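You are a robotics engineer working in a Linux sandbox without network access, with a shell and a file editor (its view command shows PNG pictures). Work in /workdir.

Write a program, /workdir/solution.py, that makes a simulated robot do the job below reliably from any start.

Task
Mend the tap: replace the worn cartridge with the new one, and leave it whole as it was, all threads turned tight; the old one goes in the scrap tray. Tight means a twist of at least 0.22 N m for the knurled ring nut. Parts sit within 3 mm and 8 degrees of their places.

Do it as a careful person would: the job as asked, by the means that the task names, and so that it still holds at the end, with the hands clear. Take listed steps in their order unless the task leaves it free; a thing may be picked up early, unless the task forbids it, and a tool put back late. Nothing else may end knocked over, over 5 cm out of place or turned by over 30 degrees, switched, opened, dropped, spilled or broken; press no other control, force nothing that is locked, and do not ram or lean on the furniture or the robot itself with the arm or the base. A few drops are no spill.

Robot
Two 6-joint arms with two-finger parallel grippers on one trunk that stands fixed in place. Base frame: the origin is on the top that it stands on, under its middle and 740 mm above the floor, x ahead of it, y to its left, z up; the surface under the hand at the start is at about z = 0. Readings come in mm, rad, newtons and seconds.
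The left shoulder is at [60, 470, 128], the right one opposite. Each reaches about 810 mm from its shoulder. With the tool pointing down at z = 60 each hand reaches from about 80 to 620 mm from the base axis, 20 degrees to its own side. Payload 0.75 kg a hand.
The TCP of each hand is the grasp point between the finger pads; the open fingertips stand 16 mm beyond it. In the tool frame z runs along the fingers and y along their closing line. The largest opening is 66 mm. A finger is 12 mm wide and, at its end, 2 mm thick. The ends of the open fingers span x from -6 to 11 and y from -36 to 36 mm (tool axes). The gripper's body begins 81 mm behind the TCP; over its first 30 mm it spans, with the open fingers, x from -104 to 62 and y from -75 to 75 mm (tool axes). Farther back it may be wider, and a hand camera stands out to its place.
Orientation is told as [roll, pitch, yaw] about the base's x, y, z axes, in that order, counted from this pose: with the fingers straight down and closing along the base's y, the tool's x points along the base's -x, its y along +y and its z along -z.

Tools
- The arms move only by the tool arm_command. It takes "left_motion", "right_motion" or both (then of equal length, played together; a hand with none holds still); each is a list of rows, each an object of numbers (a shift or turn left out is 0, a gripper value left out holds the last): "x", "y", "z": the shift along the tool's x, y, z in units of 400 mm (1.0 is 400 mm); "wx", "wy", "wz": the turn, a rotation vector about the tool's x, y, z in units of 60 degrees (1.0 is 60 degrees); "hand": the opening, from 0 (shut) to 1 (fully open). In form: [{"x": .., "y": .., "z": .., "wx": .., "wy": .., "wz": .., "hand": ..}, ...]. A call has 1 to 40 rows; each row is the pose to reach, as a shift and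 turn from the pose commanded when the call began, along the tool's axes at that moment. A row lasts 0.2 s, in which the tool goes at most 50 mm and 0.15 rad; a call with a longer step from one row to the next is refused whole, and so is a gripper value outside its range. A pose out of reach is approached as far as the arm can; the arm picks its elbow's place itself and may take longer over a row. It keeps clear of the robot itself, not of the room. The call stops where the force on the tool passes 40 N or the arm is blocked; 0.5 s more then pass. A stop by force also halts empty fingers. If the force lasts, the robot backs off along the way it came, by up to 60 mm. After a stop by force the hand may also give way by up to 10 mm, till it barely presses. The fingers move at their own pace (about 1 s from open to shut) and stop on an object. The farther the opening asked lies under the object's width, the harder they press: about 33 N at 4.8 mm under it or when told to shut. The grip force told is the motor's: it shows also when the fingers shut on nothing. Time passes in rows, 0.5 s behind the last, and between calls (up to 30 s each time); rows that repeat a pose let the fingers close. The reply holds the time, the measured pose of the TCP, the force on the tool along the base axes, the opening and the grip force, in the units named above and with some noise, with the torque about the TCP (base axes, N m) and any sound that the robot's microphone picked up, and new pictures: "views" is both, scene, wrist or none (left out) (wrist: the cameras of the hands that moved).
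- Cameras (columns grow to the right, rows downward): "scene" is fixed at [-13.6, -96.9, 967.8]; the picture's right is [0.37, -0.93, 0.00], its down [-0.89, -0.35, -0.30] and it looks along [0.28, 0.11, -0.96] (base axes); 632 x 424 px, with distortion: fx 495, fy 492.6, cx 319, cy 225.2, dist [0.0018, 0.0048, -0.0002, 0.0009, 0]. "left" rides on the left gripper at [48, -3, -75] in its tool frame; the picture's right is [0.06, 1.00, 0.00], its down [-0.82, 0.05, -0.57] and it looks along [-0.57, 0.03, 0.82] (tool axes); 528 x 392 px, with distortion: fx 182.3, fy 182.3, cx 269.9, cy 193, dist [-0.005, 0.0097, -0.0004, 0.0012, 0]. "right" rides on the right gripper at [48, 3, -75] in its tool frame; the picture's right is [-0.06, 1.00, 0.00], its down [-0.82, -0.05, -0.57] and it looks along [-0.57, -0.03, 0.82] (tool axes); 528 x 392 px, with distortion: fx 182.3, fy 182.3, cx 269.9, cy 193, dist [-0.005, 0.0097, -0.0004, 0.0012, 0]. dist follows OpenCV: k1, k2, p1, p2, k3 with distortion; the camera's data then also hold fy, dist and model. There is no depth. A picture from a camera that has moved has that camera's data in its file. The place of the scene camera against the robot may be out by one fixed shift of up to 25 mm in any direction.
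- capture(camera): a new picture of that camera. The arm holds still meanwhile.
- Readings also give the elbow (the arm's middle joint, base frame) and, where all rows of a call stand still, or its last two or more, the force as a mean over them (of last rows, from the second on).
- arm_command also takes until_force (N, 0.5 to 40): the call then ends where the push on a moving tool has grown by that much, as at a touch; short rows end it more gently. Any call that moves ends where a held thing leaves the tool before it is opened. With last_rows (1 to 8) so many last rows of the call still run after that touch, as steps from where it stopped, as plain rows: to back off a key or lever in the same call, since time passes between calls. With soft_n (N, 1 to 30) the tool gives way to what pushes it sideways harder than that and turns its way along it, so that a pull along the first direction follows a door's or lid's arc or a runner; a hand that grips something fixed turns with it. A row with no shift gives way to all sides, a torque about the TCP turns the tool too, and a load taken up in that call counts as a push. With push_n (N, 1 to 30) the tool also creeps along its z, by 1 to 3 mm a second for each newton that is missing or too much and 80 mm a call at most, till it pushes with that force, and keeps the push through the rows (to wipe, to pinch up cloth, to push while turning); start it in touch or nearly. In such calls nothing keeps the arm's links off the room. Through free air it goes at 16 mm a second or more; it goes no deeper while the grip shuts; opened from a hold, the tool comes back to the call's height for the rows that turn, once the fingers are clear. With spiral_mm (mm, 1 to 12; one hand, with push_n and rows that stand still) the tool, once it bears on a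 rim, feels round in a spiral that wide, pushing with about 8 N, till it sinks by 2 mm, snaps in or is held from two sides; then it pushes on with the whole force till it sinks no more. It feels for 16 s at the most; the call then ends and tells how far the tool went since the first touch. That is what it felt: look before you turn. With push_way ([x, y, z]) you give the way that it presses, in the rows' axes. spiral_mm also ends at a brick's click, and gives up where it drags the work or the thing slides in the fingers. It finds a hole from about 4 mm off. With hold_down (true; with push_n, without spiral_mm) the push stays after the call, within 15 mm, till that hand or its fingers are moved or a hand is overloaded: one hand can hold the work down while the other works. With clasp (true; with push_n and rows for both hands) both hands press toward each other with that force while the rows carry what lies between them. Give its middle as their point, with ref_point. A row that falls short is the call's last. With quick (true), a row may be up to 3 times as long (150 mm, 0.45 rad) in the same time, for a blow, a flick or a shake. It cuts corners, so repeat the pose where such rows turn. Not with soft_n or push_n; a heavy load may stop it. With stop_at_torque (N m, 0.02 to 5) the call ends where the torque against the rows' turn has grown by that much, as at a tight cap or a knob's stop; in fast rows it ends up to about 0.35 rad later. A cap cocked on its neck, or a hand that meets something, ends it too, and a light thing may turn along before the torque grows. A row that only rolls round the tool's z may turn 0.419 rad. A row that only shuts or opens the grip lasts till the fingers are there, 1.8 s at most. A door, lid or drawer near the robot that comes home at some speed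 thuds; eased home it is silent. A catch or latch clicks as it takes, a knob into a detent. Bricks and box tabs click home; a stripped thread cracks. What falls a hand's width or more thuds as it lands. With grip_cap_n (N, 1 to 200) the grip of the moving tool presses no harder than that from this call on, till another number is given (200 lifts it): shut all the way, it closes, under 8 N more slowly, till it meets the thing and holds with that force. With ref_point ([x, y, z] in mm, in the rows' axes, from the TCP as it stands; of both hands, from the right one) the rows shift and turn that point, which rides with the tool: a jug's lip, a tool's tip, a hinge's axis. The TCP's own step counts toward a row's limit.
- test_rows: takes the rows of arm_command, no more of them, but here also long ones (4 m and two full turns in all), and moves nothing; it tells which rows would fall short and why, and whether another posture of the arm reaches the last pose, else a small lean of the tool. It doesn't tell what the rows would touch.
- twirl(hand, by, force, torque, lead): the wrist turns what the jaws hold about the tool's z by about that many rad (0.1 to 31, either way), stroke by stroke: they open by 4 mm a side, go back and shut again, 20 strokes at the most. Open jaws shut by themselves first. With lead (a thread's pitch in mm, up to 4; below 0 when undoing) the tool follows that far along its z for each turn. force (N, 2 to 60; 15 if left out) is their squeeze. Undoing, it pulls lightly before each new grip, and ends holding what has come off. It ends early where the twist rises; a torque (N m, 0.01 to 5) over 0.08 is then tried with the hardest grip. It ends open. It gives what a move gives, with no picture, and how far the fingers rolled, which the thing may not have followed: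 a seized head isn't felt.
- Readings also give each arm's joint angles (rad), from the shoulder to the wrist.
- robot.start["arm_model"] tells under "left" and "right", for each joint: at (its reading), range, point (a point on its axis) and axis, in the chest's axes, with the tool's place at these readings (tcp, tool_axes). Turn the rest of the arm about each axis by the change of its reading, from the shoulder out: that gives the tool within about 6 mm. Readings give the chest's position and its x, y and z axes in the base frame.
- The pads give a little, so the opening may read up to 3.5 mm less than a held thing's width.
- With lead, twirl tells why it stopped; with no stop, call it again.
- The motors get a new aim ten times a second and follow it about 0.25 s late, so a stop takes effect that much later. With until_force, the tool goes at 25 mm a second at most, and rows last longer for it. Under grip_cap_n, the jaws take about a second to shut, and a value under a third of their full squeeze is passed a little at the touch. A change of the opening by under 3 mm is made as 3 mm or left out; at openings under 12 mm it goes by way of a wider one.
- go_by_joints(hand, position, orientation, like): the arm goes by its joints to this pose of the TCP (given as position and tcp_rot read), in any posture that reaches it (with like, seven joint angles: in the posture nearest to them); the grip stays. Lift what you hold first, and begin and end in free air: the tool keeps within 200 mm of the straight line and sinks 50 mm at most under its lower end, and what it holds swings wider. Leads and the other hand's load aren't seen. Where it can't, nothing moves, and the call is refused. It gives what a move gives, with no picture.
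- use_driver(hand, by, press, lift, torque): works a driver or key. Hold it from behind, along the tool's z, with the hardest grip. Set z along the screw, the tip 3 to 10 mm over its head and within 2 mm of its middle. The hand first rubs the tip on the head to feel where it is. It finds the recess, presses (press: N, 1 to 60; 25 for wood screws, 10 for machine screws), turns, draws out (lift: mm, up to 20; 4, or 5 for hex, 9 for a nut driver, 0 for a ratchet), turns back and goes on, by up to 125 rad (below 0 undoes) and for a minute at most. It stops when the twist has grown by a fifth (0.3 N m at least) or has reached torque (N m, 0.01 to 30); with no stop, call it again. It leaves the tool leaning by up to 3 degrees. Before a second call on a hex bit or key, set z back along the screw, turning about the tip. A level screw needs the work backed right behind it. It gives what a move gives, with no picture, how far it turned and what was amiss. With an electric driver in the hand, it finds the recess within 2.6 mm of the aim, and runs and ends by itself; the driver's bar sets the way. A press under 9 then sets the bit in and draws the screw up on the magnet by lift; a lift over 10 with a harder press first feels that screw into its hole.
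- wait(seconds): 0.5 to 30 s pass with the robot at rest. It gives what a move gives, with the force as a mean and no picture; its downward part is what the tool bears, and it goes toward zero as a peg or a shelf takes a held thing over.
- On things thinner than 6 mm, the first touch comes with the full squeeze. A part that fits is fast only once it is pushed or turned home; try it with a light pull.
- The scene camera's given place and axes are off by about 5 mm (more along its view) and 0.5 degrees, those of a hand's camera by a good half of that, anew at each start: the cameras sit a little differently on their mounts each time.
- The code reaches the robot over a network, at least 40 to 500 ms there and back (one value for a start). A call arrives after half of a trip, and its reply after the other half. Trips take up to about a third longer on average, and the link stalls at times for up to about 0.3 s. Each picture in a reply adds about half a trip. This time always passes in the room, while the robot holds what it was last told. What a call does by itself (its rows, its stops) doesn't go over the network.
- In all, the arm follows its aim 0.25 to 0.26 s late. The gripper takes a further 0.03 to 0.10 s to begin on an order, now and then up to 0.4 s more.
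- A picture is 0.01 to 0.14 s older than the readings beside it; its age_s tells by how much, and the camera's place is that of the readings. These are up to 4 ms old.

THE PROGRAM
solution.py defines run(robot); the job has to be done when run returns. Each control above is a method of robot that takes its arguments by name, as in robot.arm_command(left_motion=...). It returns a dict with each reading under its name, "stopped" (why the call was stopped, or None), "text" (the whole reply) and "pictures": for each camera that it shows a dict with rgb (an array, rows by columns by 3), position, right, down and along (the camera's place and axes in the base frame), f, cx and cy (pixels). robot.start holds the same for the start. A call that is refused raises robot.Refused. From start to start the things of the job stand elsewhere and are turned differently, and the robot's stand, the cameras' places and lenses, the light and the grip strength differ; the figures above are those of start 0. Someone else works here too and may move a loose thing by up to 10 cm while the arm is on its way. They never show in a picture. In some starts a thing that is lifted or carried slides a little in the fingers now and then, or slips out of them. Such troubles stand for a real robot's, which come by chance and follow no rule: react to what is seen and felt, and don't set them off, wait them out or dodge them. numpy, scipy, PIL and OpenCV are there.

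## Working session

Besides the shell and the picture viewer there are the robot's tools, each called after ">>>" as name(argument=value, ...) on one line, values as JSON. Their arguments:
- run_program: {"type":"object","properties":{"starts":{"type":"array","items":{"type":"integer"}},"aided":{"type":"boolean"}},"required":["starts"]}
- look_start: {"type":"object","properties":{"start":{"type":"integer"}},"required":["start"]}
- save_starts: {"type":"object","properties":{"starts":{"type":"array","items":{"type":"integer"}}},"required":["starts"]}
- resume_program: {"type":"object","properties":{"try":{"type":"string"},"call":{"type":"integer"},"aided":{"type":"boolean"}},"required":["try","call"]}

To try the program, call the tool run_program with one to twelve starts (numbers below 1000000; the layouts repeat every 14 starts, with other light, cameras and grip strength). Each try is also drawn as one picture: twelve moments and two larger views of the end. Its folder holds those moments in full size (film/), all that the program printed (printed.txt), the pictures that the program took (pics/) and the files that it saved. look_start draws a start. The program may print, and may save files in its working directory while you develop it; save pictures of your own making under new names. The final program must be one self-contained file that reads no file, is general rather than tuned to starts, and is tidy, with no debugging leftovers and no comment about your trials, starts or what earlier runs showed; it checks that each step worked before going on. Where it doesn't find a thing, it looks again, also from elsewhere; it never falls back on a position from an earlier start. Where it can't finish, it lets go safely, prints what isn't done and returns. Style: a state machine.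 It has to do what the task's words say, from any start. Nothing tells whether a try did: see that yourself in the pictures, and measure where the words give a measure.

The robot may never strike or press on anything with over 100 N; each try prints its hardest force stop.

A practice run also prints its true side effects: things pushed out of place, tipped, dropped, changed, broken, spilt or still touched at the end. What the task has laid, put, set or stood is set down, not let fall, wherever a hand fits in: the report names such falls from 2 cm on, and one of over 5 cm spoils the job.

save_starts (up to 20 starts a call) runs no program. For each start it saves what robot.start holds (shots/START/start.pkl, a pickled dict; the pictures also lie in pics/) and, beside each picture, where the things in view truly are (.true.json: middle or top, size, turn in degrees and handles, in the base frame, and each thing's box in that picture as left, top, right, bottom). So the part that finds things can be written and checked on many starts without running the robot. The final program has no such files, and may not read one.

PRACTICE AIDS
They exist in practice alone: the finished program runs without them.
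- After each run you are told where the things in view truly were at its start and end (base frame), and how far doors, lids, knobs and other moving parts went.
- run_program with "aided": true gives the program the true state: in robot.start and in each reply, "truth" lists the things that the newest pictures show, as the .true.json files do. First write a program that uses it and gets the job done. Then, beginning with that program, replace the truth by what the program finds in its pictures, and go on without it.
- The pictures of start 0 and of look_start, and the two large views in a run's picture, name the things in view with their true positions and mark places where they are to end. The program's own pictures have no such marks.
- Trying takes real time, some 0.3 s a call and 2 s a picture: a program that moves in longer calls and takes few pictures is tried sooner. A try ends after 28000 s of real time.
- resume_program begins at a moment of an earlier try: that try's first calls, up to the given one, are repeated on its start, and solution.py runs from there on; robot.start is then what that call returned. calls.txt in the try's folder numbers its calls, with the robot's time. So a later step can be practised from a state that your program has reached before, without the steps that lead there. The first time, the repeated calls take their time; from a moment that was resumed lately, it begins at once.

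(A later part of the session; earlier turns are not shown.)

```bash
cd /workdir && n=$(grep -n "fetch new" runs/047_start135/debug.txt | head -1 | cut -d: -f1); sed -n "$n,356p" runs/047_start135/debug.txt | cut -c1-215 | sed -E 's/stops so far.*//'
```

```text
=====    306 s  fetch new cartridge
157 320.0 go<travel<stand_aside<use<fetch r 17 [  19.3   43.7 -196. ] 70  | [ 220.9 -327.3  298.4] 90  F [-3.  -2.2 -5.2] Tz -0.01 gap 66.0  
158 324.5 go<travel<fetch l 18 [-233.6   15.6  189.1] -80  | [233.2 104.3 117.9] -10  F [-3.3  7.8 -2.2] Tz -0.06 gap 65.6  
159 328.5 go<travel<fetch l 17 [ -11.5 -158.2   58.5] -54  | [216.7 -57.8  63.6] 46  F [ 0.5 -1.6  2.7] Tz -0.14 gap 65.6  
160 329.2 look<look<fetch l 1 [0. 0. 0.] 0  | [216.9 -57.8  63. ] 46  F [ 1.6 -1.8  3. ] Tz -0.09 gap 65.6  
       find_again ['new cartridge'] [199.  -79.6   4. ] axis [ -0.  -0. 100.] 1v yaw -0.0 share [0.94] 108 rise 0 score 0.87 ('TRUE', [194.0, -82.0, 31.0], 0)
161 333.1 go<travel<fetch l 10 [ 26.3  -2.5 -16.5] 1  | [207.8 -69.5  87.6] 45  F [ 0.6 -2.5  4.5] Tz 0.01 gap 65.6  
162 333.8 look<look<fetch l 1 [0. 0. 0.] 0  | [207.8 -69.5  87.2] 45  F [ 0.5 -2.   3.5] Tz -0.03 gap 65.6  
       find_again ['new cartridge'] [198.2 -80.1   1. ] axis [ -0.  -1. 100.] 1v yaw 0.1 share [0.89] 145 rise 0 score 0.83 ('TRUE', [194.0, -82.0, 31.0], 0)
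163 335.5 go<take_hold<fetch l 3 [-8.8 -2.  -5.1] 0  | [214.5 -63.8  73.8] 45  F [  5.4 -15.9  -0.4] Tz -0.08 gap 65.6  
164 336.4 step<settle<take_hold<fetch l 2 [ 6.8 -1.  -8.2] 0  | [212.4 -65.1  78.9] 45  F [ 0.3 -1.9 -5.1] Tz 0.08 gap 65.6  
165 337.8 go<take_hold<fetch l 4 [-4.   5.4 65.4] 0  | [201.4 -76.9  37.6] 45  F [ 0.7 -2.9  3.9] Tz -0.09 gap 65.6  
166 338.8 step<settle<take_hold<fetch l 2 [-3.9  0.5 13.9] 0  | [201.7 -77.2  23.9] 45  F [ 1.1 -2.9  3.9] Tz -0.09 gap 65.6  
167 340.1 close_on<take_hold<fetch l 1 [0. 0. 0.] 0  | [198. -78.  23.] 45  F [-1.9  1.   3.1] Tz 0.06 gap 33.3  
168 341.3 go<fetch l 3 [  0.7  -4.8 -35.1] 0  | [197.7 -74.   23.3] 44  F [  4.1 -23.6 -19.7] Tz -0.07 gap 33.7  
169 342.1 look<look<fetch l 1 [0. 0. 0.] 0  | [197.7 -73.9  23.3] 44  F [  4.5 -25.9 -21.1] Tz -0.2 gap 33.7  
       find_held ['new cartridge'] [-4.7  0.1 21.5] axis [ 30.  -0. -95.] 1v yaw -134.1 share [0.74] 107 rise 0 score 0.72 ('TRUE', [192.0, -78.0, 31.0], 1)
=====    342 s  deliver new cartridge
=====    342 s  park new cartridge
170 343.6 go<travel<park l 18 [ 31.   15.1 -71.5] 55  | [197.8 -73.7  23.4] 44  F [ 1.3 -4.9 -2. ] Tz 0.03 gap 33.7 stopped in row 2 (left hand): the force on the tool passed its limit at 48 N (the readings are from
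===== Setback: the left arm stopped in row 2 (left hand): the force on the tool passed its limit at 48 N (the readings are from after the stop); the commanded pose is now the measured one
=====    344 s  recover new cartridge
171 344.8 go<recover l 3 [  7.7  -2.6 -26.9] 0  | [197.4 -73.5  24.3] 42  F [  0.2  -4.4 -30.4] Tz -0.52 gap 33.7  
172 345.6 look<look<recover l 1 [0. 0. 0.] 0  | [193.6 -74.3  36.5] 43  F [-0.2 -0.9 -6.7] Tz 0.06 gap 33.3  
       find_held ['new cartridge'] [-3.1  0.3 23. ] axis [ 23.  -1. -97.] 1v yaw -135.8 share [0.86] 100 rise 0 score 0.85 ('TRUE', [188.0, -78.0, 44.0], 3)
=====    346 s  deliver new cartridge
=====    346 s  park new cartridge
173 350.4 go<travel<park l 18 [ 23.9  22.1 -60.8] 53  | [180.2 -61.3 117.9] -10  F [-4.3 16.3 -4.5] Tz 0.02 gap 33.3  
174 354.1 go<travel<park l 16 [ 38.  -13.4  63.5] 65  | [134.5 -67.4  56.5] -76  F [-1.7 17.2 -3.4] Tz 0.0 gap 33.3  
175 354.9 look<look<park l 1 [0. 0. 0.] 0  | [134.4 -67.4  56.5] -76  F [-1.9 16.3 -2.2] Tz 0.01 gap 33.3  
       find_held ['new cartridge'] [-3.4  0.1 23.5] axis [ 23.  -0. -97.] 1v yaw -135.1 share [0.8] 102 rise 0 score 0.77 ('TRUE', [129.0, -66.0, 63.0], 1)
176 357.1 go<travel<set_down<park l 6 [-2.2 -4.3 22.7] 0  | [129.8 -66.4  36.8] -76  F [ 0.1 -0.1  1. ] Tz -0.03 gap 33.3  
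177 358.1 step<settle<set_down<park l 1 [-3.8  2.2 -0.1] 0  | [130.2 -69.1  34.9] -76  F [-3.1 19.  -2.4] Tz -0.01 gap 33.3  
178 359.5 step<shift<set_down<park l 6 [-4.2 -0.2 15.4] 0 {'until_force': 5} | [131.4 -69.8  28. ] -76  F [-0.4 -0.5 -2. ] Tz -0.02 gap 33.3 stopped in row 5 (left hand): FORCE; the commanded pose now lies on the ro
179 360.4 step<shift<set_down<park l 8 [-2.8  0.  21.2] 0 {'until_force': 5} | [131.5 -68.7  26.5] -76  F [-2.5 13.7 -1.8] Tz 0.01 gap 33.3 stopped in row 2 (left hand): FORCE; the commanded pose now lies on the row
180 361.4 step<shift<set_down<park l 7 [-2.5  0.  19.7] 0 {'until_force': 5} | [131.5 -68.5  25.1] -76  F [  2.1 -10.4  -0.6] Tz 0.01 gap 33.3 stopped in row 2 (left hand): FORCE; the commanded pose now lies on the 
181 363.2 open<let_go<set_down<park l 1 [0. 0. 0.] 0  | [131.5 -68.5  25.1] -76  F [-1.   3.6 -0.7] Tz 0.0 gap 51.3  
182 364.4 go<let_go<set_down<park l 5 [ -1.3   3.5 -62.6] 0  | [133.1 -73.2  50.1] -76  F [-1.7  9.1 -0.5] Tz 0.03 gap 51.3  
===== Setback: the left arm fell short of its goal
=====    364 s  recover new cartridge
183 365.8 open<recover l 1 [0. 0. 0.] 0  | [133.1 -73.6  51.9] -76  F [-1.4  6.7  0. ] Tz 0.01 gap 66.0  
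184 366.7 go<recover l 4 [ -0.3   0.9 -30.2] 0  | [132.9 -71.6  47.7] -76  F [ 0.7 -9.2 -0.8] Tz -0.02 gap 66.0  
=====    367 s  choose new cartridge
=====    367 s  fetch new cartridge
185 369.9 go<travel<fetch l 12 [ 18.3  -1.6 -58.4] -34  | [131.1 -65.5 101.5] -42  F [-0.3 -1.  -5.1] Tz 0.0 gap 66.0  
186 370.6 look<look<fetch l 1 [0. 0. 0.] 0  | [131.  -65.5 102.5] -42  F [ 0.7 -1.4 -5.6] Tz -0.03 gap 66.0  
       find_again ['new cartridge'] [130.7 -65.2   2.3] axis [ -1.   0. 100.] 1v yaw -119.7 share [0.88] 144 rise 0 score 0.82 ('TRUE', [126.0, -67.0, 31.0], 0)
187 371.8 go<take_hold<fetch l 2 [ 0.8  2.  32.4] 0  | [131.4 -66.8  91. ] -41  F [ 0.4 -1.5  3.1] Tz -0.02 gap 66.0  
188 372.6 step<settle<take_hold<fetch l 1 [-0.8  1.6  2.6] 0  | [132.  -65.8  87.3] -41  F [-0.2 -3.5  2.8] Tz -0.02 gap 66.0  
189 374.0 go<take_hold<fetch l 4 [ 2.  -0.7 44.9] 0  | [132.  -66.8  43.2] -41  F [-0.5 -2.2  3.7] Tz 0.0 gap 66.0  
190 374.7 step<settle<take_hold<fetch l 1 [0.9 0.1 3.9] 0  | [131.8 -65.6  38.4] -41  F [-0.2 -2.9  3.9] Tz -0.04 gap 66.0  
191 375.9 close_on<take_hold<fetch l 1 [0. 0. 0.] 0  | [131.7 -65.2  37. ] -41  F [-0.1  1.1  3.7] Tz 0.05 gap 33.7  
192 377.1 go<fetch l 3 [ -3.   -1.2 -34.1] 0  | [131.1 -63.4  49.9] -41  F [ 0.  -2.2 -5.6] Tz -0.04 gap 33.7  
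193 377.8 look<look<fetch l 1 [0. 0. 0.] 0  | [131.2 -63.5  50.3] -41  F [-0.8 -2.2 -5.1] Tz -0.01 gap 33.7  
       find_held ['new cartridge'] [-0.5  0.5 36.8] axis [   1.   -1. -100.] 1v yaw -101.4 share [0.9] 111 rise 0 score 0.85 ('TRUE', [127.0, -65.0, 45.0], 1)
=====    378 s  deliver new cartridge
=====    378 s  put_on new cartridge
194 382.0 go<travel<put_on l 17 [  12.8  146.4 -102.9] 50  | [217.5  52.1 156.2] -91 part@tap [ -0.4   0.8 118.1] [-0.2  0.3] F [-0.4 -1.2 -6.7] Tz 0.01 gap 33.7  
195 382.8 look<look<put_on l 1 [0. 0. 0.] 0  | [217.6  52.1 156.5] -91 part@tap [ -0.4   0.9 118.4] [-0.2  0.3] F [ 0.6 -1.  -4.4] Tz -0.03 gap 33.7  
       find_held ['new cartridge'] [-0.1  0.4 37.3] axis [  -0.   -0. -100.] 1v yaw -101.3 share [0.88] 112 rise 0 score 0.72 ('TRUE', [215.0, 50.0, 150.0], 0)
       fit_tap [] [217.9  52.1   0.6] axis [ -1.  -0. 100.] 1v yaw -89.5 share [0.98, 0.79] 146 rise 0 score 0.85 
196 384.1 step<settle<put_on l 3 [ 0.1 -4.3 21.1] 0  | [217.7  51.8 151. ] -91 part@tap [  0.4   0.5 113.1] [-0.2  0.5] F [ 0.9 -2.8  3.5] Tz 0.03 gap 33.7  
197 385.1 step<slide_to<lower_on<<genexpr><put_on l 2 [-0.4 -0.7  4.5] 0  | [215.6  51.  147.3] -91 part@tap [  1.2  -1.2 109.4] [-0.2 -0. ] F [ 0.  -1.4  3.1] Tz 0.02 gap 33.7  
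198 386.0 look<look<lower_on<<genexpr><put_on l 1 [0. 0. 0.] 0  | [215.6  51.2 146.9] -91 part@tap [  1.   -1.2 108.9] [-0.2 -0. ] F [ 0.5 -1.6  2. ] Tz 0.0 gap 33.7  
       find_held ['new cartridge'] [-0.2  0.4 37.1] axis [   0.   -0. -100.] 1v yaw -101.3 share [0.86] 111 rise 0 score 0.73 ('TRUE', [213.0, 49.0, 141.0], 0)
       fit_tap [] [218.1  52.2   0.4] axis [ -0.  -0. 100.] 1v yaw -89.6 share [1.0, 0.78] 148 rise 0 score 0.83 
199 387.0 step<lower_on<<genexpr><put_on l 1 [ 1.6  2.8 -1.6] 0  | [216.9  52.  145. ] -91 part@tap [  0.3  -0.3 107.4] [-0.1 -0.2] F [ 0.8 -4.9  2.7] Tz 0.01 gap 33.7  
200 387.8 step<lower_on<<genexpr><put_on l 1 [0.2 0.1 5.6] 0  | [217.3  52.1 141.4] -91 part@tap [  0.3   0.2 103.8] [-0.4 -0.3] F [ 0.7 -3.7  3.3] Tz 0.01 gap 33.7  
201 388.6 step<lower_on<<genexpr><put_on l 1 [ 0.5 -0.6  4.6] 0  | [217.   53.  136.6] -91 part@tap [-0.6 -0.1 99.1] [-0.4 -0.3] F [ 0.8 -3.5  2.2] Tz 0.03 gap 33.7  
202 389.3 step<lower_on<<genexpr><put_on l 1 [ 0.2 -0.6  6. ] 0  | [217.2  53.6 133.9] -91 part@tap [-1.3  0.1 96.3] [-0.1 -0.4] F [-0.5 -1.2  4. ] Tz 0.0 gap 33.7  
203 390.1 step<lower_on<<genexpr><put_on l 1 [-2.4 -1.8  2.1] 0  | [216.2  52.1 130.8] -91 part@tap [ 0.1 -0.9 93.2] [ 0.  -0.3] F [-0.7  2.   1.9] Tz 0.04 gap 33.7  
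204 390.9 step<lower_on<<genexpr><put_on l 1 [1.4 2.1 4.5] 0  | [217.   51.8 129.7] -91 part@tap [ 0.5  0.  92.1] [-0.1 -0.5] F [ 1.6 -2.8 10.1] Tz 0.03 gap 33.7  
205 391.6 step<lower_on<<genexpr><put_on l 1 [-0.2 -0.1  6. ] 0  | [217.4  51.9 126.8] -91 part@tap [ 0.7  0.5 89.3] [-0.5 -0.5] F [-0.6  0.8 14.2] Tz 0.01 gap 33.7  
206 392.4 step<lower_on<<genexpr><put_on l 1 [ 0.  -0.2  6. ] 0  | [217.4  51.8 125.4] -91 part@tap [ 0.9  0.5 87.9] [-0.8 -0.8] F [-0.9  3.3 20.6] Tz 0.02 gap 33.7  
207 393.2 step<lower_on<<genexpr><put_on l 1 [-2.7  1.6  2. ] 0  | [217.8  51.3 125. ] -91 part@tap [ 1.2  0.6 87.4] [-0.5 -0.3] F [-6.4 17.3 17.3] Tz 0.07 gap 33.7  
208 394.0 step<lower_on<<genexpr><put_on l 1 [ 2.4 -1.3  9.3] 0  | [218.1  49.4 121.3] -91 part@tap [ 3.3  0.8 83.8] [-0.7 -0.1] F [-2.   5.5 25.4] Tz -0.06 gap 33.3  
209 394.7 step<lower_on<<genexpr><put_on l 1 [ 0.1 -0.2  7.3] 0  | [218.2  49.  117.4] -92 part@tap [ 3.9  0.9 79.9] [-1.1 -0.1] F [-2.1  5.5 26. ] Tz -0.1 gap 33.3  
210 395.5 step<lower_on<<genexpr><put_on l 1 [-4.2 -0.3 -2.1] 0  | [217.9  48.8 116.4] -92 part@tap [ 3.5  0.5 78.9] [-0.1  0. ] F [-7.  20.9 22.6] Tz -0.02 gap 33.3  
211 396.8 press<put_on l 4 [ 2.1 -1.1  7.7] 0  | [217.9  48.7 116. ] -92 part@tap [ 3.5  0.5 78.5] [ 0. -0.] F [-5.5 17.  30.1] Tz -0.14 gap 33.7  
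212 398.2 press<put_on l 4 [ -6.4   3.4 -27.1] 0  | [217.8  48.7 116. ] -92 part@tap [ 3.5  0.4 78.5] [ 0. -0.] F [-5.7 14.7  8.7] Tz -0.11 gap 33.7  
213 399.2 open<let_go<put_on l 1 [0. 0. 0.] 0  | [219.   45.7 112.5] -92 tcp@tap [  6.4   1.3 112.1] [ 0.3 -0.1] F [-2.8  8.6  0.2] Tz -0.05 gap 51.3  
214 400.6 go<let_go<put_on l 4 [  1.3   1.2 -63.8] 0  | [219.2  44.6 165.6] -92 tcp@tap [  7.5   1.7 165.2] [0.4 0. ] F [ 0.8 -0.9 -5.4] Tz 0.02 gap 51.3  
215 401.5 open<let_go<put_on l 1 [0. 0. 0.] 0  | [219.6  43.5 169.4] -92 tcp@tap [  8.6   2.  168.9] [1.3 0.4] F [ 2.  -5.1 -1. ] Tz -0.06 gap 66.0  
=====    402 s  choose new cartridge
=====    402 s  check_seat new cartridge
216 402.6 go<travel<view_top<check_seat l 2 [11.7 -2.1 -2.6] -1  | [217.4  53.7 172.2] -91 tcp@tap [ -1.6  -0.  171.7] [-0.5 -0.2] F [ 2.7 -9.6 -0.1] Tz -0.01 gap 66.0  
217 403.4 look<look<view_top<check_seat l 1 [0. 0. 0.] 0  | [217.2  54.3 172.2] -91 tcp@tap [ -2.2  -0.2 171.7] [-0.7 -0.2] F [ 1.9 -7.8  0.8] Tz -0.03 gap 66.0  
       fit_tap [] [217.5  51.9   0.6] axis [ -0.  -0. 100.] 1v yaw -89.6 share [1.0, 0.74] 176 rise 0 score 0.81 
       find_on_tap ['new cartridge'] [217.6  51.5  84.6] axis [ -0.  -1. 100.] 1v yaw -86.6 share [0.65] 117 rise 5.94 score 0.41 ('TRUE', [215.0, 47.0, 113.0], 7)
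218 406.7 go<travel<inspect_top<view_top<check_seat l 13 [  5.1  61.3 -11.3] 81  | [276.   58.8 191.2] -172  F [-5.3  9.9 -3.6] Tz 0.01 gap 66.0  
219 407.5 look<look<inspect_top<view_top<check_seat l 1 [0. 0. 0.] 0  | [276.1  58.8 191.3] -172  F [-4.7  8.6 -4.1] Tz 0.03 gap 66.0  
       fit_tap [] [217.2  51.6   1. ] axis [ -0.  -0. 100.] 1v yaw -89.6 share [0.94, 0.63] 153 rise 0 score 0.64 
220 411.4 go<travel<inspect_top<view_top<check_seat l 16 [-76.6 -60.   -6.9] -103  | [197.5 109.2 192.8] -70  F [ 3.6 -8.9  1.9] Tz 0.01 gap 66.0  
221 412.1 look<look<inspect_top<view_top<check_seat l 1 [0. 0. 0.] 0  | [197.4 109.2 192.8] -70  F [ 3.6 -9.6  2.2] Tz -0.03 gap 66.0  
       fit_tap [] [217.6  51.9   0.8] axis [ -0.  -1. 100.] 1v yaw -89.6 share [0.99, 0.78] 159 rise 0 score 0.78 
222 416.0 go<travel<inspect_top<view_top<check_seat l 16 [-79.5 -59.    6.3] -104  | [167.7  17.6 190.2] 34  F [-1.7 10.3 -3.7] Tz 0.0 gap 66.0  
223 416.7 look<look<inspect_top<view_top<check_seat l 1 [0. 0. 0.] 0  | [167.8  17.5 190.3] 34  F [-1.2  9.  -2.9] Tz 0.0 gap 66.0  
       fit_tap [] [218.7  52.3   0.9] axis [ -0.  -1. 100.] 1v yaw -89.5 share [1.0, 0.83] 136 rise 0 score 0.84 
224 421.2 go<travel<inspect_top<view_top<check_seat l 18 [-61.8   4.3  -5.5] 122  | [213.8  51.3 190.9] -88 tcp@tap [ -0.   -4.2 189.9] [-0.2 -0. ] F [ 3.7 -9.5  1.9] Tz 0.02 gap 66.0  
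225 422.1 go<travel<inspect_top<view_top<check_seat l 1 [0.9 1.4 0. ] 3  | [215.8  52.2 190.7] -91 tcp@tap [ -0.9  -2.2 189.8] [0.1 0.1] F [ 3.5 -9.6  1.9] Tz 0.0 gap 66.0  
226 422.8 look<look<inspect_top<view_top<check_seat l 1 [0. 0. 0.] 0  | [216.2  52.5 190.8] -91 tcp@tap [ -1.2  -1.8 189.9] [0.1 0. ] F [ 1.9 -7.1  0.1] Tz 0.01 gap 66.0  
       fit_tap [] [217.5  51.9   0.8] axis [ -0.  -1. 100.] 1v yaw -89.5 share [0.99, 0.67] 182 rise 0 score 0.77 
       find_on_tap ['new cartridge'] [217.9  52.5  82.3] axis [ -0. -12.  99.] 4v yaw -89.5 share [0.89] 115 rise 3.5 score 0.69 ('TRUE', [215.0, 47.0, 113.0], 7)
=====     it sits 3.5 mm over its seat
=====    423 s  push_home new cartridge
227 436.6 go<travel<view_top<push_home l 2 [-2.8  0.4 25.1] 0  | [217.   51.7 176.6] -91 tcp@tap [ -1.1  -0.  175.8] [-0.1 -0.1] F [ 1.1 -1.6  3.1] Tz -0.04 gap 66.0  
228 437.3 look<look<view_top<push_home l 1 [0. 0. 0.] 0  | [217.2  51.6 175.9] -91 tcp@tap [ -1.    0.2 175.1] [-0.1 -0.1] F [0.2 0.6 1.8] Tz -0.03 gap 66.0  
       fit_tap [] [217.9  51.9   1.1] axis [ -0.  -1. 100.] 1v yaw -89.5 share [0.99, 0.75] 176 rise 0 score 0.79 
       find_on_tap ['new cartridge'] [218.   51.3  93.8] axis [ -1.  -1. 100.] 1v yaw -93.8 share [0.69] 123 rise 14.74 score 0.56 ('TRUE', [215.0, 47.0, 113.0], 7)
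229 438.4 go<push_home l 2 [-4.4 -2.6 12.1] 1  | [217.   47.2 164.8] -91 tcp@tap [  3.5  -0.3 163.8] [ 0.2 -0. ] F [ 0.4 -1.5  3.1] Tz -0.01 gap 66.0  
230 439.2 step<settle<push_home l 1 [ 2.8  2.3 -4.9] 0  | [217.2  49.3 157.6] -91 tcp@tap [  1.5  -0.2 156.5] [ 0.  -0.1] F [  3.6 -12.1   2.1] Tz -0.01 gap 66.0  
231 440.7 open<push_home l 1 [0. 0. 0.] 0  | [217.6  49.  157.6] -91 tcp@tap [  1.8   0.2 156.5] [ 0.2 -0.1] F [ 1.4 -5.2  0.6] Tz 0.04 gap 8.2  
232 442.1 press<push_home l 4 [ 1.4 -0.8  7.9] 0  | [217.6  49.1 157.6] -91 tcp@tap [  1.7   0.3 156.5] [ 0.3 -0.1] F [ 2.  -5.5  4.2] Tz 0.04 gap 8.2  
233 443.4 press<push_home l 4 [ 1.5 -0.8  7.8] 0  | [217.6  49.2 157.6] -91 tcp@tap [  1.6   0.2 156.5] [0.3 0. ] F [ 1.5 -2.5  6.3] Tz 0.0 gap 8.2  
234 444.9 press<push_home l 4 [ 1.5 -0.9  7.8] 0  | [217.5  49.3 157.5] -91 tcp@tap [  1.5   0.1 156.4] [0.3 0. ] F [ 1.  -2.5 14.2] Tz 0.02 gap 8.2  
235 446.2 press<push_home l 4 [ 1.4 -0.8  7.9] 0  | [216.6  50.7 154.9] -91 tcp@tap [  0.1  -0.8 153.8] [-0.2 -0.1] F [ 0.9 -4.6 19.4] Tz 0.03 gap 7.8  
236 447.6 press<push_home l 4 [-0.4  0.1  2.5] 0  | [216.5  50.8 154.5] -91 tcp@tap [  0.   -0.9 153.4] [-0.3 -0.1] F [ 1.3 -3.4 24.1] Tz 0.06 gap 7.8  
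237 448.8 press<push_home l 4 [ 1.3 -0.8  8.1] 0  | [219.9  55.7 147.3] -91 tcp@tap [ -4.9   2.6 146.2] [-1.7 -0.4] F [-1.   4.5  0.8] Tz 0.0 gap 0.0 stopped in row 3 (left hand): the held thing left the tool; the c
===== Setback: the left arm stopped in row 3 (left hand): the held thing left the tool; the commanded pose is now the measured one
=====    449 s  recover new cartridge
238 450.8 open<recover l 1 [0. 0. 0.] 0  | [220.7  56.5 147.5] -91 tcp@tap [ -5.6   3.3 146.4] [-1.8 -0.3] F [-0.8  1.2 -1.9] Tz -0.01 gap 66.0  
239 452.0 go<recover l 3 [ -0.1   0.3 -36.9] 0  | [221.   55.2 175.6] -91 tcp@tap [ -4.5   3.8 174.5] [-2.2 -0.6] F [-1.   0.7 -3.7] Tz -0.02 gap 66.0  
```

```bash
cd /workdir && cat > po.sh <<'E'
#!/bin/bash
# po.sh RUN STATE: calls of a state in brief
awk -v s="$2" '/=====/{on=($0~s)} on' runs/$1/debug.txt | grep "${3:-.}" | sed -E 's/stops so far.*//; s/<<genexpr>//; s/\| \[[^]]*\] -?[0-9]+ //; s/ +/ /g; s/\[ /[/g; s/share \[[^]]*\] //' | cut -c1-${4:-170}
E
chmod +x po.sh; for s in 126 128 133 123 138 140 141; do echo "== $s"; ./po.sh 047_start$s "put_on new" "lower_on\|press" | grep -v "look" | awk '{print}' | sed -E 's/^[0-9]+ [0-9.]+ //; s/step<//; s/<put_on//; s/Tz.*//' | tail -11; done
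```

```text
== 126
lower_on l 1 [2.8 -1.7 7.2] 0 part@tap [1.8 0.9 94.1] [0.4 0.2] F [0.7 -1. 6.5] 
lower_on l 1 [1.5 -1. -5.8] 0 part@tap [0.5 0.4 92.6] [0.3 0.2] F [4.4 -8. 4.5] 
lower_on l 1 [0.5 -0.3 2.5] 0 part@tap [0.5 0.5 92.6] [0.2 0.1] F [3.7 -9.1 5.8] 
lower_on l 1 [0.5 -0.4 2.2] 0 part@tap [0.4 0.4 91.7] [-0.3 0. ] F [5.1 -8.3 8.1] 
lower_on l 2 [-0.1 0.5 13.4] 0 part@tap [0.5 0.6 86.5] [-0.6 -0.1] F [2.2 -2.6 14. ] 
lower_on l 1 [0.5 0.1 7.7] 0 part@tap [0.8 0.8 82.5] [-0.9 -0.3] F [-0.5 2.3 14.8] 
lower_on l 1 [-3. 1.5 0.5] 0 part@tap [0.6 0.7 78.2] [-0.5 -0.2] F [-4.4 11.2 11.2] 
press l 4 [2.2 -0.8 7.6] 0 part@tap [0.3 0.6 78.1] [0. 0.1] F [-3.3 11.9 16.8] 
press l 4 [2. -0.6 7.7] 0 part@tap [0.3 0.7 78. ] [0. 0.1] F [-0.4 6.8 24.9] 
press l 4 [2.1 -0.7 7.7] 0 part@tap [0.2 0.8 77.7] [0.1 0.1] F [-4. 12.4 30.7] 
press l 4 [-7. 2.3 -29.6] 0 part@tap [0.3 0.7 77.7] [0.1 0.1] F [-1.2 3.8 8.1] 
== 128
lower_on l 1 [0.5 2.2 4.6] 0 part@tap [0.3 -0.8 102.1] [0.1 -0.5] F [-0.3 -1.9 3.3] 
lower_on l 1 [0.2 0.6 3.8] 0 part@tap [-0.1 0.2 98.3] [0.2 -0.5] F [0.3 -1.5 3.1] 
lower_on l 1 [-0.2 -1. 4.3] 0 part@tap [-0.6 0.8 93. ] [0.8 -0.3] F [-0.9 5.1 2.7] 
lower_on l 1 [-0.8 -1.7 6. ] 0 part@tap [0.8 0.8 92. ] [0.7 -0.4] F [-0.4 1.7 10. ] 
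lower_on l 1 [-0. -0.2 6.1] 0 part@tap [0.8 0.6 88.6] [0.5 -0.4] F [0.3 5.6 12.6] 
lower_on l 1 [-0. -0.2 6. ] 0 part@tap [2. 0.3 85.6] [0.4 -0.4] F [-0.2 2.3 18.2] 
lower_on l 1 [-0. -0.2 6. ] 0 part@tap [1.8 0.1 79.1] [0.4 -0.5] F [0. 2.3 17.5] 
press l 4 [2.3 -0.6 7.1] 0 part@tap [1.8 0. 78.9] [0.2 -0.4] F [-0.2 5.6 24.3] 
press l 4 [2.4 -0.6 7.3] 0 part@tap [1.7 0.1 78.6] [0.2 -0.3] F [-0.2 1.9 28.5] 
press l 4 [1.1 -0.3 3.8] 0 part@tap [1.2 0.5 77.3] [0.2 -0.3] F [0. 5.4 30.2] 
press l 4 [-8.6 2.5 -29.7] 0 part@tap [1.1 0.6 76.9] [0.1 -0.3] F [1.1 -0.4 6.6] 
== 133
lower_on r 1 [3. 2.5 1.2] 0 part@tap [0.3 -0.1 94. ] [0.1 0. ] F [-1.4 -3.1 1.6] 
lower_on r 1 [-2.5 -1.5 6.6] 0 part@tap [-0.9 0.5 91.8] [0.4 -0.1] F [1.1 4.3 9.7] 
lower_on r 1 [0.8 0.1 6. ] 0 part@tap [-1.1 0.5 88.5] [0.6 -0.2] F [0.8 0.5 11.5] 
lower_on r 1 [0.1 -0.2 6. ] 0 part@tap [-1.2 0.2 87.7] [0.8 -0.1] F [-2.2 -2.6 19.9] 
lower_on r 1 [0.1 -0.2 6. ] 0 part@tap [-1.9 0.3 84.8] [1.1 -0.2] F [-1.5 -4. 20.8] 
lower_on r 1 [3.7 -0.2 1.8] 0 part@tap [-1.9 0.2 80.5] [0.5 -0.1] F [-5.8 -15.4 14.6] 
lower_on r 1 [-2.3 -1.3 6.6] 0 part@tap [-1.6 0.4 77.8] [0.6 -0.3] F [-1.9 -6.3 22.7] 
press r 4 [-2.1 -1.2 7.6] 0 part@tap [-1.7 0.4 77.6] [0.6 -0.3] F [-3. -10.9 26.6] 
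press r 4 [-1.5 -0.9 6. ] 0 part@tap [-1.7 0.4 77.5] [0.6 -0.3] F [-4.9 -13.7 28.5] 
press r 4 [-0.9 -0.7 3.8] 0 part@tap [-1.6 0.6 76.7] [0.6 -0.3] F [-2.8 -9.2 33.2] 
press r 4 [8. 5.2 -36.2] 0 part@tap [-1.5 0.7 76.5] [0.6 -0.3] F [-2.2 -8.5 3.1] 
== 123
lower_on r 1 [-1. 0.3 4.6] 0 part@tap [1.2 -0.3 96.8] [-0.6 -0. ] F [-1.3 -2. 0.8] 
lower_on r 1 [1.8 0.7 3.5] 0 part@tap [1.1 0. 94. ] [-0.8 0. ] F [-3.9 -10.1 2.5] 
lower_on r 1 [0.7 -1.3 3.5] 0 part@tap [0.5 0. 93.7] [-0.7 0.1] F [-0.8 -2.5 7.7] 
lower_on r 1 [-0.3 -0.5 3.4] 0 part@tap [-1. 0.6 91.7] [-0.4 -0.1] F [0.2 -0.4 10. ] 
lower_on r 1 [0.5 0.6 6.2] 0 part@tap [-1.1 0.2 88.8] [-0.3 -0.1] F [-0.9 -2.1 16.2] 
lower_on r 1 [-0.3 0.1 6. ] 0 part@tap [-1.6 0.1 84.9] [-0.1 -0.2] F [-0.9 -3.4 17.6] 
lower_on r 1 [-0.3 0.1 6. ] 0 part@tap [-1.6 0.2 79.3] [0.1 -0.2] F [-1.6 -5.3 19.6] 
press r 4 [-2.6 -1.2 7.7] 0 part@tap [-1.6 0.3 79. ] [0. -0.1] F [-1.4 -5.2 28. ] 
press r 4 [-1.5 -0.7 4.7] 0 part@tap [-1.5 0.2 78.9] [0.1 -0.2] F [-2.5 -7.3 28.5] 
press r 4 [-1.3 -0.6 3.9] 0 part@tap [-1.6 0.3 78.6] [0.2 -0.1] F [-1.9 -7.6 30.2] 
press r 4 [9.3 4.2 -32.2] 0 part@tap [-1.4 0.6 78.7] [0.1 -0.2] F [-2.3 -4.8 2.2] 
== 138
lower_on l 1 [-1.2 0.2 2.9] 0 part@tap [0. -0.2 102.2] [-0.3 0.3] F [0.5 0.1 2.9] 
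lower_on l 1 [1.4 0.7 4.5] 0 part@tap [-0.1 -0.3 98.3] [-0.4 0.1] F [0.9 -1.4 3.6] 
lower_on l 1 [0.5 0.6 4.5] 0 part@tap [-0.8 -0.5 93.7] [-0.4 0.3] F [1.8 -0.8 3. ] 
lower_on l 1 [-0.3 0.7 4.2] 0 part@tap [-0.3 -0.3 92.6] [-0.5 0.1] F [0. 0.3 8.5] 
lower_on l 1 [0.6 0.2 3.8] 0 part@tap [0. -0.2 92.2] [-0.5 0.1] F [0.2 0.9 11.9] 
lower_on l 1 [0. 0.2 6. ] 0 part@tap [0.7 0. 88.7] [-0.9 0. ] F [0.3 -1.5 17.7] 
lower_on l 1 [-3.9 -1.3 2. ] 0 part@tap [0.7 0. 88.6] [-0.6 0. ] F [-4.7 13.5 16.5] 
lower_on l 2 [2.9 -0.6 9.8] 0 part@tap [1. 0.2 84.3] [-0.4 -0.2] F [-2.4 5.1 23.3] 
lower_on l 1 [0.1 0.2 6.6] 0 part@tap [0.9 0.2 77.8] [-0.5 -0.4] F [-0.3 4.5 26.4] 
press l 4 [1.8 -0.5 6. ] 0 part@tap [0.9 0.3 77.7] [-0.5 -0.4] F [-1.1 4.4 32.6] 
press l 4 [-7.4 1.9 -29.5] 0 part@tap [0.9 0.3 77.7] [-0.6 -0.4] F [-1. 5.3 1.6] 
== 140
lower_on l 1 [-1.6 1.3 1.9] 0 part@tap [-1. 0.1 98.4] [0.7 0.2] F [-1.1 2.3 2.5] 
lower_on l 1 [0.8 -1.9 5.5] 0 part@tap [-1.3 -0.6 95. ] [0.9 0.5] F [0.1 -1. 2.7] 
lower_on l 1 [0.6 -0.4 -5.6] 0 part@tap [-0.8 -0.1 92.5] [0.3 0.2] F [3.9 -7.3 3.8] 
lower_on l 2 [-0.6 0.3 12.3] 0 part@tap [-0.1 0.5 90.9] [-0. -0.1] F [-1.2 3.1 5.5] 
lower_on l 1 [0.4 0.2 7.6] 0 part@tap [0.1 0.5 88.1] [-0. -0.1] F [0.5 -0.9 13.1] 
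lower_on l 1 [0.2 0.2 6. ] 0 part@tap [0.5 0.9 83.7] [-0.3 -0.2] F [0.3 0.8 13.8] 
lower_on l 1 [-0. 0.3 5.7] 0 part@tap [0.3 0.6 78.4] [-0.5 -0.2] F [-0.7 2.3 14.6] 
press l 4 [2.4 -0.8 7.5] 0 part@tap [0.4 0.7 77.5] [-0.7 -0.3] F [-0.6 2.7 23. ] 
press l 4 [2.6 -0.8 8.5] 0 part@tap [0.5 0.9 77.3] [-0.7 -0.3] F [-0.9 4.2 27.7] 
press l 4 [1.6 -0.5 4.8] 0 part@tap [0.6 1. 77. ] [-0.7 -0.3] F [-3.1 8.2 33.3] 
press l 4 [-8.6 2.7 -30.2] 0 part@tap [0.7 0.9 77.1] [-0.7 -0.3] F [-0.6 2.7 6.8] 
== 141
lower_on l 1 [0.4 0.2 4.1] 0 part@tap [-0.1 0.2 101.9] [-0.2 0.3] F [0.3 -0.4 2.5] 
lower_on l 1 [0.2 -1.1 4.7] 0 part@tap [-0.4 0. 97.2] [-0.2 0.3] F [-0.9 -0.3 2.4] 
lower_on l 1 [0.3 -0.3 4.7] 0 part@tap [-0.6 0.2 93.1] [-0.4 0.4] F [0.1 -0.3 2.9] 
lower_on l 1 [0.5 -0.5 4.7] 0 part@tap [-0.6 0.2 93. ] [-0.4 0.4] F [1. -1.7 13.3] 
lower_on l 1 [-0.5 -0. 2.5] 0 part@tap [-0.1 0.3 91.7] [-0.6 0.3] F [1.8 -0.3 12.8] 
lower_on l 1 [0.5 0.3 6.5] 0 part@tap [0.8 0.4 88.2] [-0.9 0.3] F [0.9 1.7 20.6] 
lower_on l 1 [-2.3 0.7 4.1] 0 part@tap [0.9 0.8 86.8] [-0.5 -0.1] F [-3.8 13.8 20. ] 
lower_on l 1 [2. -0.2 7.6] 0 part@tap [1.4 0.9 83.5] [-0.8 -0.3] F [-1.4 7.3 25.3] 
lower_on l 1 [0.3 0.3 5.5] 0 part@tap [1.3 1. 78.4] [-0.9 -0.4] F [-1.1 7.8 29.2] 
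press l 4 [1.1 -0.3 2.6] 0 part@tap [1.3 1. 78.3] [-0.9 -0.4] F [-2.9 10.5 30.2] 
press l 4 [-9.5 2.3 -24.2] 0 part@tap [1.4 1.1 78.4] [-1. -0.4] F [-2.5 7.2 6.7] 
```

```bash
cd /workdir && for s in 135 139; do echo "== $s"; ./po.sh 047_start$s "put_on new|check_seat new" "lower_on\|press\|find_on\|find_held\|====" | grep -v "look<" | sed -E 's/^[0-9]+ [0-9.]+ //; s/step<//; s/<put_on//; s/Tz.*//' | tail -n +$([ $s = 135 ] && echo 26 || echo 1); done
```

```text
== 135
===== 484 s put_on new cartridge
 find_held ['new cartridge'] [0.5 0.6 36.2] axis [-1. -1. -100.] 1v yaw 179.5 111 rise 0 score 0.74 ('TRUE', [213.0, 47.0, 152.0], 1)
slide_to<lower_on l 2 [-0.7 -2.9 6.6] 0 part@tap [0. 0. 111.1] [-0.2 -0.1] F [1.6 -2.8 3. ] 
 find_held ['new cartridge'] [0.5 0.7 35. ] axis [1. -2. -100.] 1v yaw 173.9 112 rise 0 score 0.8 ('TRUE', [214.0, 50.0, 142.0], 1)
lower_on l 1 [-2.2 2.4 -1.6] 0 part@tap [-0.2 -0.2 110.5] [-0.2 0. ] F [-2.2 9.3 -3.4] 
lower_on l 1 [2. -0.3 6.7] 0 part@tap [0.3 0.4 106.9] [-0.1 -0.1] F [-0.1 2.4 0.3] 
lower_on l 1 [-0.2 -0.6 2.7] 0 part@tap [0.1 0.4 105.1] [-0.2 -0.1] F [0.1 -1. 3.4] 
lower_on l 1 [0.1 -0.4 2.8] 0 part@tap [-0.6 -0. 102.2] [-0.1 0. ] F [0. -1.2 2.9] 
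lower_on l 1 [-0.5 -0.1 3.2] 0 part@tap [0.2 0.4 99.9] [-0.2 -0.1] F [1.1 0.2 3.6] 
lower_on l 1 [-0.1 -0.4 2.7] 0 part@tap [0.4 0.5 96.8] [-0.2 -0.1] F [0.8 -1.3 2.7] 
lower_on l 1 [0.3 -0.5 0.5] 0 part@tap [-0.5 -0.3 94.4] [0. -0.] F [1.4 -3. 3.2] 
lower_on l 1 [-0.3 0.9 6.3] 0 part@tap [-0.2 0.1 93.5] [-0.2 -0.1] F [0.1 -1.3 11.2] 
lower_on l 1 [-0. -0.4 3.1] 0 part@tap [0.4 0.7 91.9] [-0.4 -0.2] F [2.5 -1.5 12.6] 
lower_on l 1 [-0.2 0.1 6. ] 0 part@tap [0.5 1.2 89.4] [-0.8 -0.4] F [0. 0.7 17.2] 
lower_on l 1 [0.1 0. 6. ] 0 part@tap [0.7 1.3 89.1] [-1.1 -0.5] F [-0.9 5.4 22.8] 
lower_on l 1 [-2.7 2. 2. ] 0 part@tap [2.8 1.3 85.7] [-0.6 -0.3] F [-4.6 13.4 17.9] 
lower_on l 1 [1.9 -0.9 9.6] 0 part@tap [3. 1.4 84.5] [-0.7 -0.1] F [-0.9 5.5 31.6] 
lower_on l 1 [0. -0. 6.] 0 part@tap [3.9 1.4 81.6] [-1.1 -0.2] F [-2.6 6.5 32.7] 
lower_on l 1 [-3.6 -0. -0.4] 0 part@tap [3.8 1.4 81.4] [-0.8 -0.2] F [-8.7 24.1 27.5] 
lower_on l 1 [2.4 -1.1 7.5] 0 part@tap [4.7 1.2 78.2] [-0.8 -0.4] F [-3.3 9.1 34. ] 
press l 4 [-7.5 3.8 -32.5] 0 part@tap [4.8 1.1 78.1] [-0.8 -0.4] F [-4.6 14. 4. ] 
===== 507 s check_seat new cartridge
 find_on_tap ['new cartridge'] [217.7 51.6 87.3] axis [-0. -0. 100.] 1v yaw -96.7 119 rise 8.52 score 0.49 ('TRUE', [215.0, 46.0, 115.0], 9)
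 find_on_tap ['new cartridge'] [218. 52.6 83.8] axis [-1. -15. 99.] 4v yaw -89.8 116 rise 4.81 score 0.69 ('TRUE', [215.0, 46.0, 115.0], 9)
===== 582 s put_on new cartridge
 find_held ['new cartridge'] [0.9 0.3 34.3] axis [4. -0. -100.] 1v yaw 178.5 106 rise 0 score 0.76 ('TRUE', [213.0, 49.0, 147.0], 1)
slide_to<lower_on l 2 [-1. -1.6 4.7] 0 part@tap [0.2 0.8 109.5] [-0.1 -0.1] F [1.4 -2.3 3.4] 
 find_held ['new cartridge'] [0.9 0.3 34.2] axis [4. -0. -100.] 1v yaw 178.4 106 rise 0 score 0.77 ('TRUE', [215.0, 49.0, 140.0], 0)
lower_on l 1 [0.7 -0.9 -3.9] 0 part@tap [0.4 0. 109.1] [0.1 -0.1] F [1.7 -3.3 2.2] 
lower_on l 1 [0.4 0.3 3.3] 0 part@tap [-0.2 -0.4 106.5] [0.1 -0. ] F [2.5 -5.5 2.4] 
lower_on l 1 [-0.2 1.2 8.3] 0 part@tap [-0.3 0.3 100.8] [0.2 -0. ] F [-1.4 3.6 0.2] 
lower_on l 1 [-0.4 -1.4 5.6] 0 part@tap [-0.8 0.2 96.6] [0.3 -0.1] F [0.6 -1.1 2.9] 
lower_on l 1 [-0.6 -0.9 4.6] 0 part@tap [-0.6 -0.3 93. ] [0.2 -0.3] F [2. -3.1 8.1] 
lower_on l 1 [0.3 0.1 5.1] 0 part@tap [0.3 0.1 90.6] [-0.1 -0.4] F [1.3 -4.7 11.2] 
lower_on l 1 [-0.2 -0.1 7.4] 0 part@tap [0.5 0.8 88.6] [-0.3 -0.5] F [0.5 -0.3 17.3] 
lower_on l 1 [-0.2 -0.1 6. ] 0 part@tap [0.8 0.8 87.4] [-0.7 -0.7] F [-0.5 2.8 22.6] 
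lower_on l 1 [-2.2 2.6 2. ] 0 part@tap [0.5 0.6 85.9] [-0.5 -0.2] F [-5.9 17. 18.2] 
lower_on l 2 [2. -1.2 10.1] 0 part@tap [1.3 0.6 79.9] [-0.2 0.1] F [-1.8 7.2 25.8] 
lower_on l 1 [-0.1 -0.2 6.1] 0 part@tap [1.4 0.8 77.5] [-0.4 0. ] F [-1.7 3.2 34.2] 
press l 4 [-6.2 3.9 -32.4] 0 part@tap [1.5 0.6 77.5] [-0.4 0.1] F [-3.3 8.9 -0.7] 
===== 601 s check_seat new cartridge
 find_on_tap ['new cartridge'] [218. 51.5 82. ] axis [0. -1. 100.] 1v yaw -89.0 115 rise 3.29 score 0.7 ('TRUE', [215.0, 48.0, 110.0], 3)
===== 620 s check_seat new cartridge
 find_on_tap ['new cartridge'] [217.3 51.5 87. ] axis [-0. -0. 100.] 4v yaw -96.1 121 rise 7.97 score 0.65 ('TRUE', [214.0, 50.0, 118.0], 1)
===== 692 s put_on new cartridge
 find_held ['new cartridge'] [0.9 0.2 35. ] axis [3. -0. -100.] 1v yaw -176.3 107 rise 0 score 0.75 ('TRUE', [215.0, 50.0, 148.0], 1)
 find_held ['new cartridge'] [1.1 0.3 34.2] axis [3. -0. -100.] 1v yaw -176.4 106 rise 0 score 0.75 ('TRUE', [214.0, 51.0, 142.0], 1)
lower_on l 1 [-4.7 2.1 -0.9] 0 part@tap [-0.4 -0.2 107.8] [0.5 -0.1] F [-3.7 9. -1.5] 
lower_on l 1 [1.6 -1. 7.8] 0 part@tap [2.2 1.3 104.9] [0.2 -0.2] F [-0.8 -2.1 3.7] 
lower_on l 1 [1.2 -2.4 -5.3] 0 part@tap [-0.6 0.3 97.4] [0.5 -0. ] F [4.5 -12. 0.3] 
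lower_on l 2 [-0.6 -0.9 14.7] 0 part@tap [-0.4 -0.2 93.6] [0.5 -0.1] F [1.5 -2.1 3.2] 
lower_on l 1 [0.1 -0.1 4.6] 0 part@tap [-0.4 -0.2 93.6] [0.5 -0.1] F [1.9 -3.2 12.6] 
lower_on l 1 [-0.4 0.2 2.5] 0 part@tap [-0.1 0. 92.6] [0.2 -0.1] F [0. -0.4 12. ] 
lower_on l 1 [-0. -0.2 3. ] 0 part@tap [0.3 0.4 90.2] [0.1 -0.2] F [0.2 1.6 11.4] 
lower_on l 1 [-0.5 0. 6.5] 0 part@tap [0.1 0.8 88.8] [-0.1 -0.3] F [0.3 0.5 20.1] 
lower_on l 1 [-0.2 -0.1 6. ] 0 part@tap [0.4 0.9 86.4] [-0.6 -0.5] F [0.2 1.4 22.7] 
lower_on l 1 [-0. -0.2 6.7] 0 part@tap [0.4 0.9 82. ] [-0.8 -0.7] F [-1.5 5.7 23.9] 
lower_on l 1 [-2. 2.9 0.3] 0 part@tap [0.4 1. 78.7] [-0.4 0. ] F [-6.3 15.8 18.8] 
press l 4 [1.9 -1.1 7.7] 0 part@tap [0.4 0.9 78.6] [-0.3 0.2] F [-6.9 19.1 24.3] 
press l 4 [1.8 -1. 7.8] 0 part@tap [0.3 1. 78.5] [-0. 0.1] F [-5. 13.9 31.4] 
press l 4 [-6.2 3.6 -30.8] 0 part@tap [0.3 0.9 78.4] [0.1 0.1] F [-6.1 18.2 5.2] 
===== 713 s check_seat new cartridge
 find_on_tap ['new cartridge'] [217.9 51.8 79.9] axis [0. 0. 100.] 1v yaw -90.2 114 rise 1.1 score 0.71 ('TRUE', [215.0, 49.0, 109.0], 1)
 find_on_tap ['new cartridge'] [218. 51.6 79.6] axis [-0. -0. 100.] 1v yaw -89.1 114 rise 0.51 score 0.69 ('TRUE', [215.0, 49.0, 109.0], 1)
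== 139
===== 300 s put_on new cartridge
 find_held ['new cartridge'] [2.1 -0.3 40.1] axis [-0. -0. -100.] 1v yaw 27.2 115 rise 0 score 0.72 ('TRUE', [216.0, -51.0, 140.0], 0)
 find_held ['new cartridge'] [2.2 -0.3 40.2] axis [-1. -0. -100.] 1v yaw 27.3 115 rise 0 score 0.75 ('TRUE', [216.0, -51.0, 141.0], 0)
lower_on r 2 [-0.4 -1.9 10.6] 0 part@tap [-0.7 0.7 107.2] [0. -0.1] F [1.3 1.6 2.8] 
lower_on r 1 [-0.6 -0.6 -6.5] 0 part@tap [-0.5 0.8 105.6] [-0.1 -0.1] F [2.9 8.5 1.4] 
lower_on r 1 [-0.4 -0.9 2.5] 0 part@tap [-0.5 -0.3 102.9] [0. -0.1] F [3.8 9. 1.6] 
lower_on r 1 [-0.8 1.8 5. ] 0 part@tap [-0. -0.6 98.9] [0.1 0. ] F [3.2 8.6 2.2] 
lower_on r 2 [-0.4 0.8 11.5] 0 part@tap [0.6 -0.2 95.5] [0.1 0. ] F [0.2 1.5 3.4] 
lower_on r 1 [0.1 -0.1 4. ] 0 part@tap [-0.4 0.8 91.9] [0.1 0. ] F [-0.4 1.4 8.3] 
lower_on r 1 [0.5 0.1 7.2] 0 part@tap [-0.7 0.9 89.2] [0.3 -0.2] F [0.3 1.1 13.9] 
lower_on r 1 [0. -0.1 6. ] 0 part@tap [-1. 0.7 87.5] [0.7 -0.2] F [-1.8 -2.2 19. ] 
lower_on r 1 [0. -0.1 6. ] 0 part@tap [-1.8 0.9 86.6] [1.1 -0.4] F [-3. -6.4 23.1] 
lower_on r 1 [3.1 1.3 1.9] 0 part@tap [-3.1 0.7 85.3] [0.7 -0.2] F [-6.3 -16.6 19.1] 
press r 4 [-2. -1.1 7.7] 0 part@tap [-3.4 0.6 81.9] [0.4 0. ] F [-4.8 -11.7 25. ] 
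press r 4 [0.1 0. 3.4] 0 part@tap [-3.3 0.6 81.8] [0.4 0. ] F [-5.3 -12.1 29.4] 
press r 4 [-0.8 -0.4 3.4] 0 part@tap [-3.8 0.8 80.9] [0.5 -0. ] F [-1.9 -5.7 32.7] 
press r 4 [5.8 3.2 -25.9] 0 part@tap [-4. 0.7 80.6] [0.7 -0.1] F [-3. -7.6 10.8] 
===== 335 s check_seat new cartridge
 find_on_tap ['new cartridge'] [216.2 -51.6 78.3] axis [0. 0. 100.] 1v yaw -90.3 112 rise -0.55 score 0.36 ('TRUE', [215.0, -47.0, 114.0], 8)
 find_on_tap ['new cartridge'] [216.4 -52.8 83.7] axis [-1. 15. 99.] 4v yaw -92.7 125 rise 4.61 score 0.67 ('TRUE', [215.0, -47.0, 114.0], 8)
===== 431 s check_seat new cartridge
 find_on_tap ['new cartridge'] [216.1 -52.8 83.9] axis [-1. 15. 99.] 4v yaw -92.2 124 rise 4.72 score 0.64 ('TRUE', [215.0, -47.0, 114.0], 8)
===== 518 s put_on new cartridge
 find_held ['new cartridge'] [3.7 -0.2 35.1] axis [-5. -0. -100.] 1v yaw -162.9 108 rise 0 score 0.69 ('TRUE', [214.0, -50.0, 148.0], 0)
slide_to<lower_on r 2 [1. -1.5 5.4] 0 part@tap [0.5 -0.6 108.6] [-0.2 0.1] F [1.1 1.5 3. ] 
 find_held ['new cartridge'] [3.6 -0.3 35.1] axis [-5. -0. -100.] 1v yaw -163.0 108 rise 0 score 0.72 ('TRUE', [214.0, -50.0, 140.0], 0)
lower_on r 1 [-0.5 3.1 3. ] 0 part@tap [-0.5 -0.5 106. ] [-0.1 -0.1] F [0.2 2.2 2.7] 
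lower_on r 1 [-0.2 0.5 2.8] 0 part@tap [0.2 0.7 103.6] [-0.1 -0.1] F [1.1 1. 2. ] 
lower_on r 1 [1.2 -2.6 2.4] 0 part@tap [-0.2 0.5 100.7] [0. -0.1] F [0.7 0.9 3.1] 
lower_on r 1 [0.3 -0.5 2.9] 0 part@tap [-0.3 0.8 97.9] [-0.1 -0.1] F [0.5 1.2 3.7] 
lower_on r 1 [-0.2 -0.9 1. ] 0 part@tap [-0.2 0.5 94.6] [0.1 -0.1] F [1.4 3.1 3. ] 
lower_on r 1 [0.2 -0.6 4.5] 0 part@tap [0.2 0.3 92.4] [0.2 -0.2] F [1.8 5.5 10.1] 
lower_on r 1 [0.2 -0.1 7.7] 0 part@tap [-0.4 0.7 88.2] [0.7 -0.3] F [2.1 4.2 12.7] 
lower_on r 1 [0.7 0.1 6.3] 0 part@tap [-0.4 0.8 88. ] [1.1 -0.6] F [0.8 1.6 18.5] 
lower_on r 1 [2.3 2.9 2. ] 0 part@tap [-0.5 0.8 87.9] [0.7 -0.4] F [-5.3 -14.7 15.3] 
lower_on r 2 [-1.8 -1.2 10.1] 0 part@tap [-0.9 0.9 85.6] [0.7 -0.4] F [-4.1 -8.4 25.7] 
lower_on r 1 [0.3 -0.1 6. ] 0 part@tap [-0.7 0.9 79.9] [0.8 -0.5] F [-2.8 -7.6 25.3] 
lower_on r 1 [2.5 1.3 -1.1] 0 part@tap [-0.4 0.9 77.4] [0.1 -0.1] F [-6.4 -18.9 20.7] 
press r 4 [-1.6 -1.1 7.5] 0 part@tap [-0.4 0.9 77.2] [-0. 0.2] F [-4.4 -11.2 31. ] 
press r 4 [4.3 3.1 -24.6] 0 part@tap [-0.4 0.8 77.2] [-0.2 0.3] F [-6.5 -17.7 9.4] 
===== 543 s check_seat new cartridge
 find_on_tap ['new cartridge'] [216.3 -51.3 77.2] axis [0. 1. 100.] 1v yaw -92.6 112 rise -1.96 score 0.65 ('TRUE', [216.0, -49.0, 109.0], 0)
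 find_on_tap ['new cartridge'] [216.4 -51. 78.2] axis [0. 1. 100.] 1v yaw -91.1 113 rise -0.49 score 0.63 ('TRUE', [216.0, -49.0, 109.0], 0)
```

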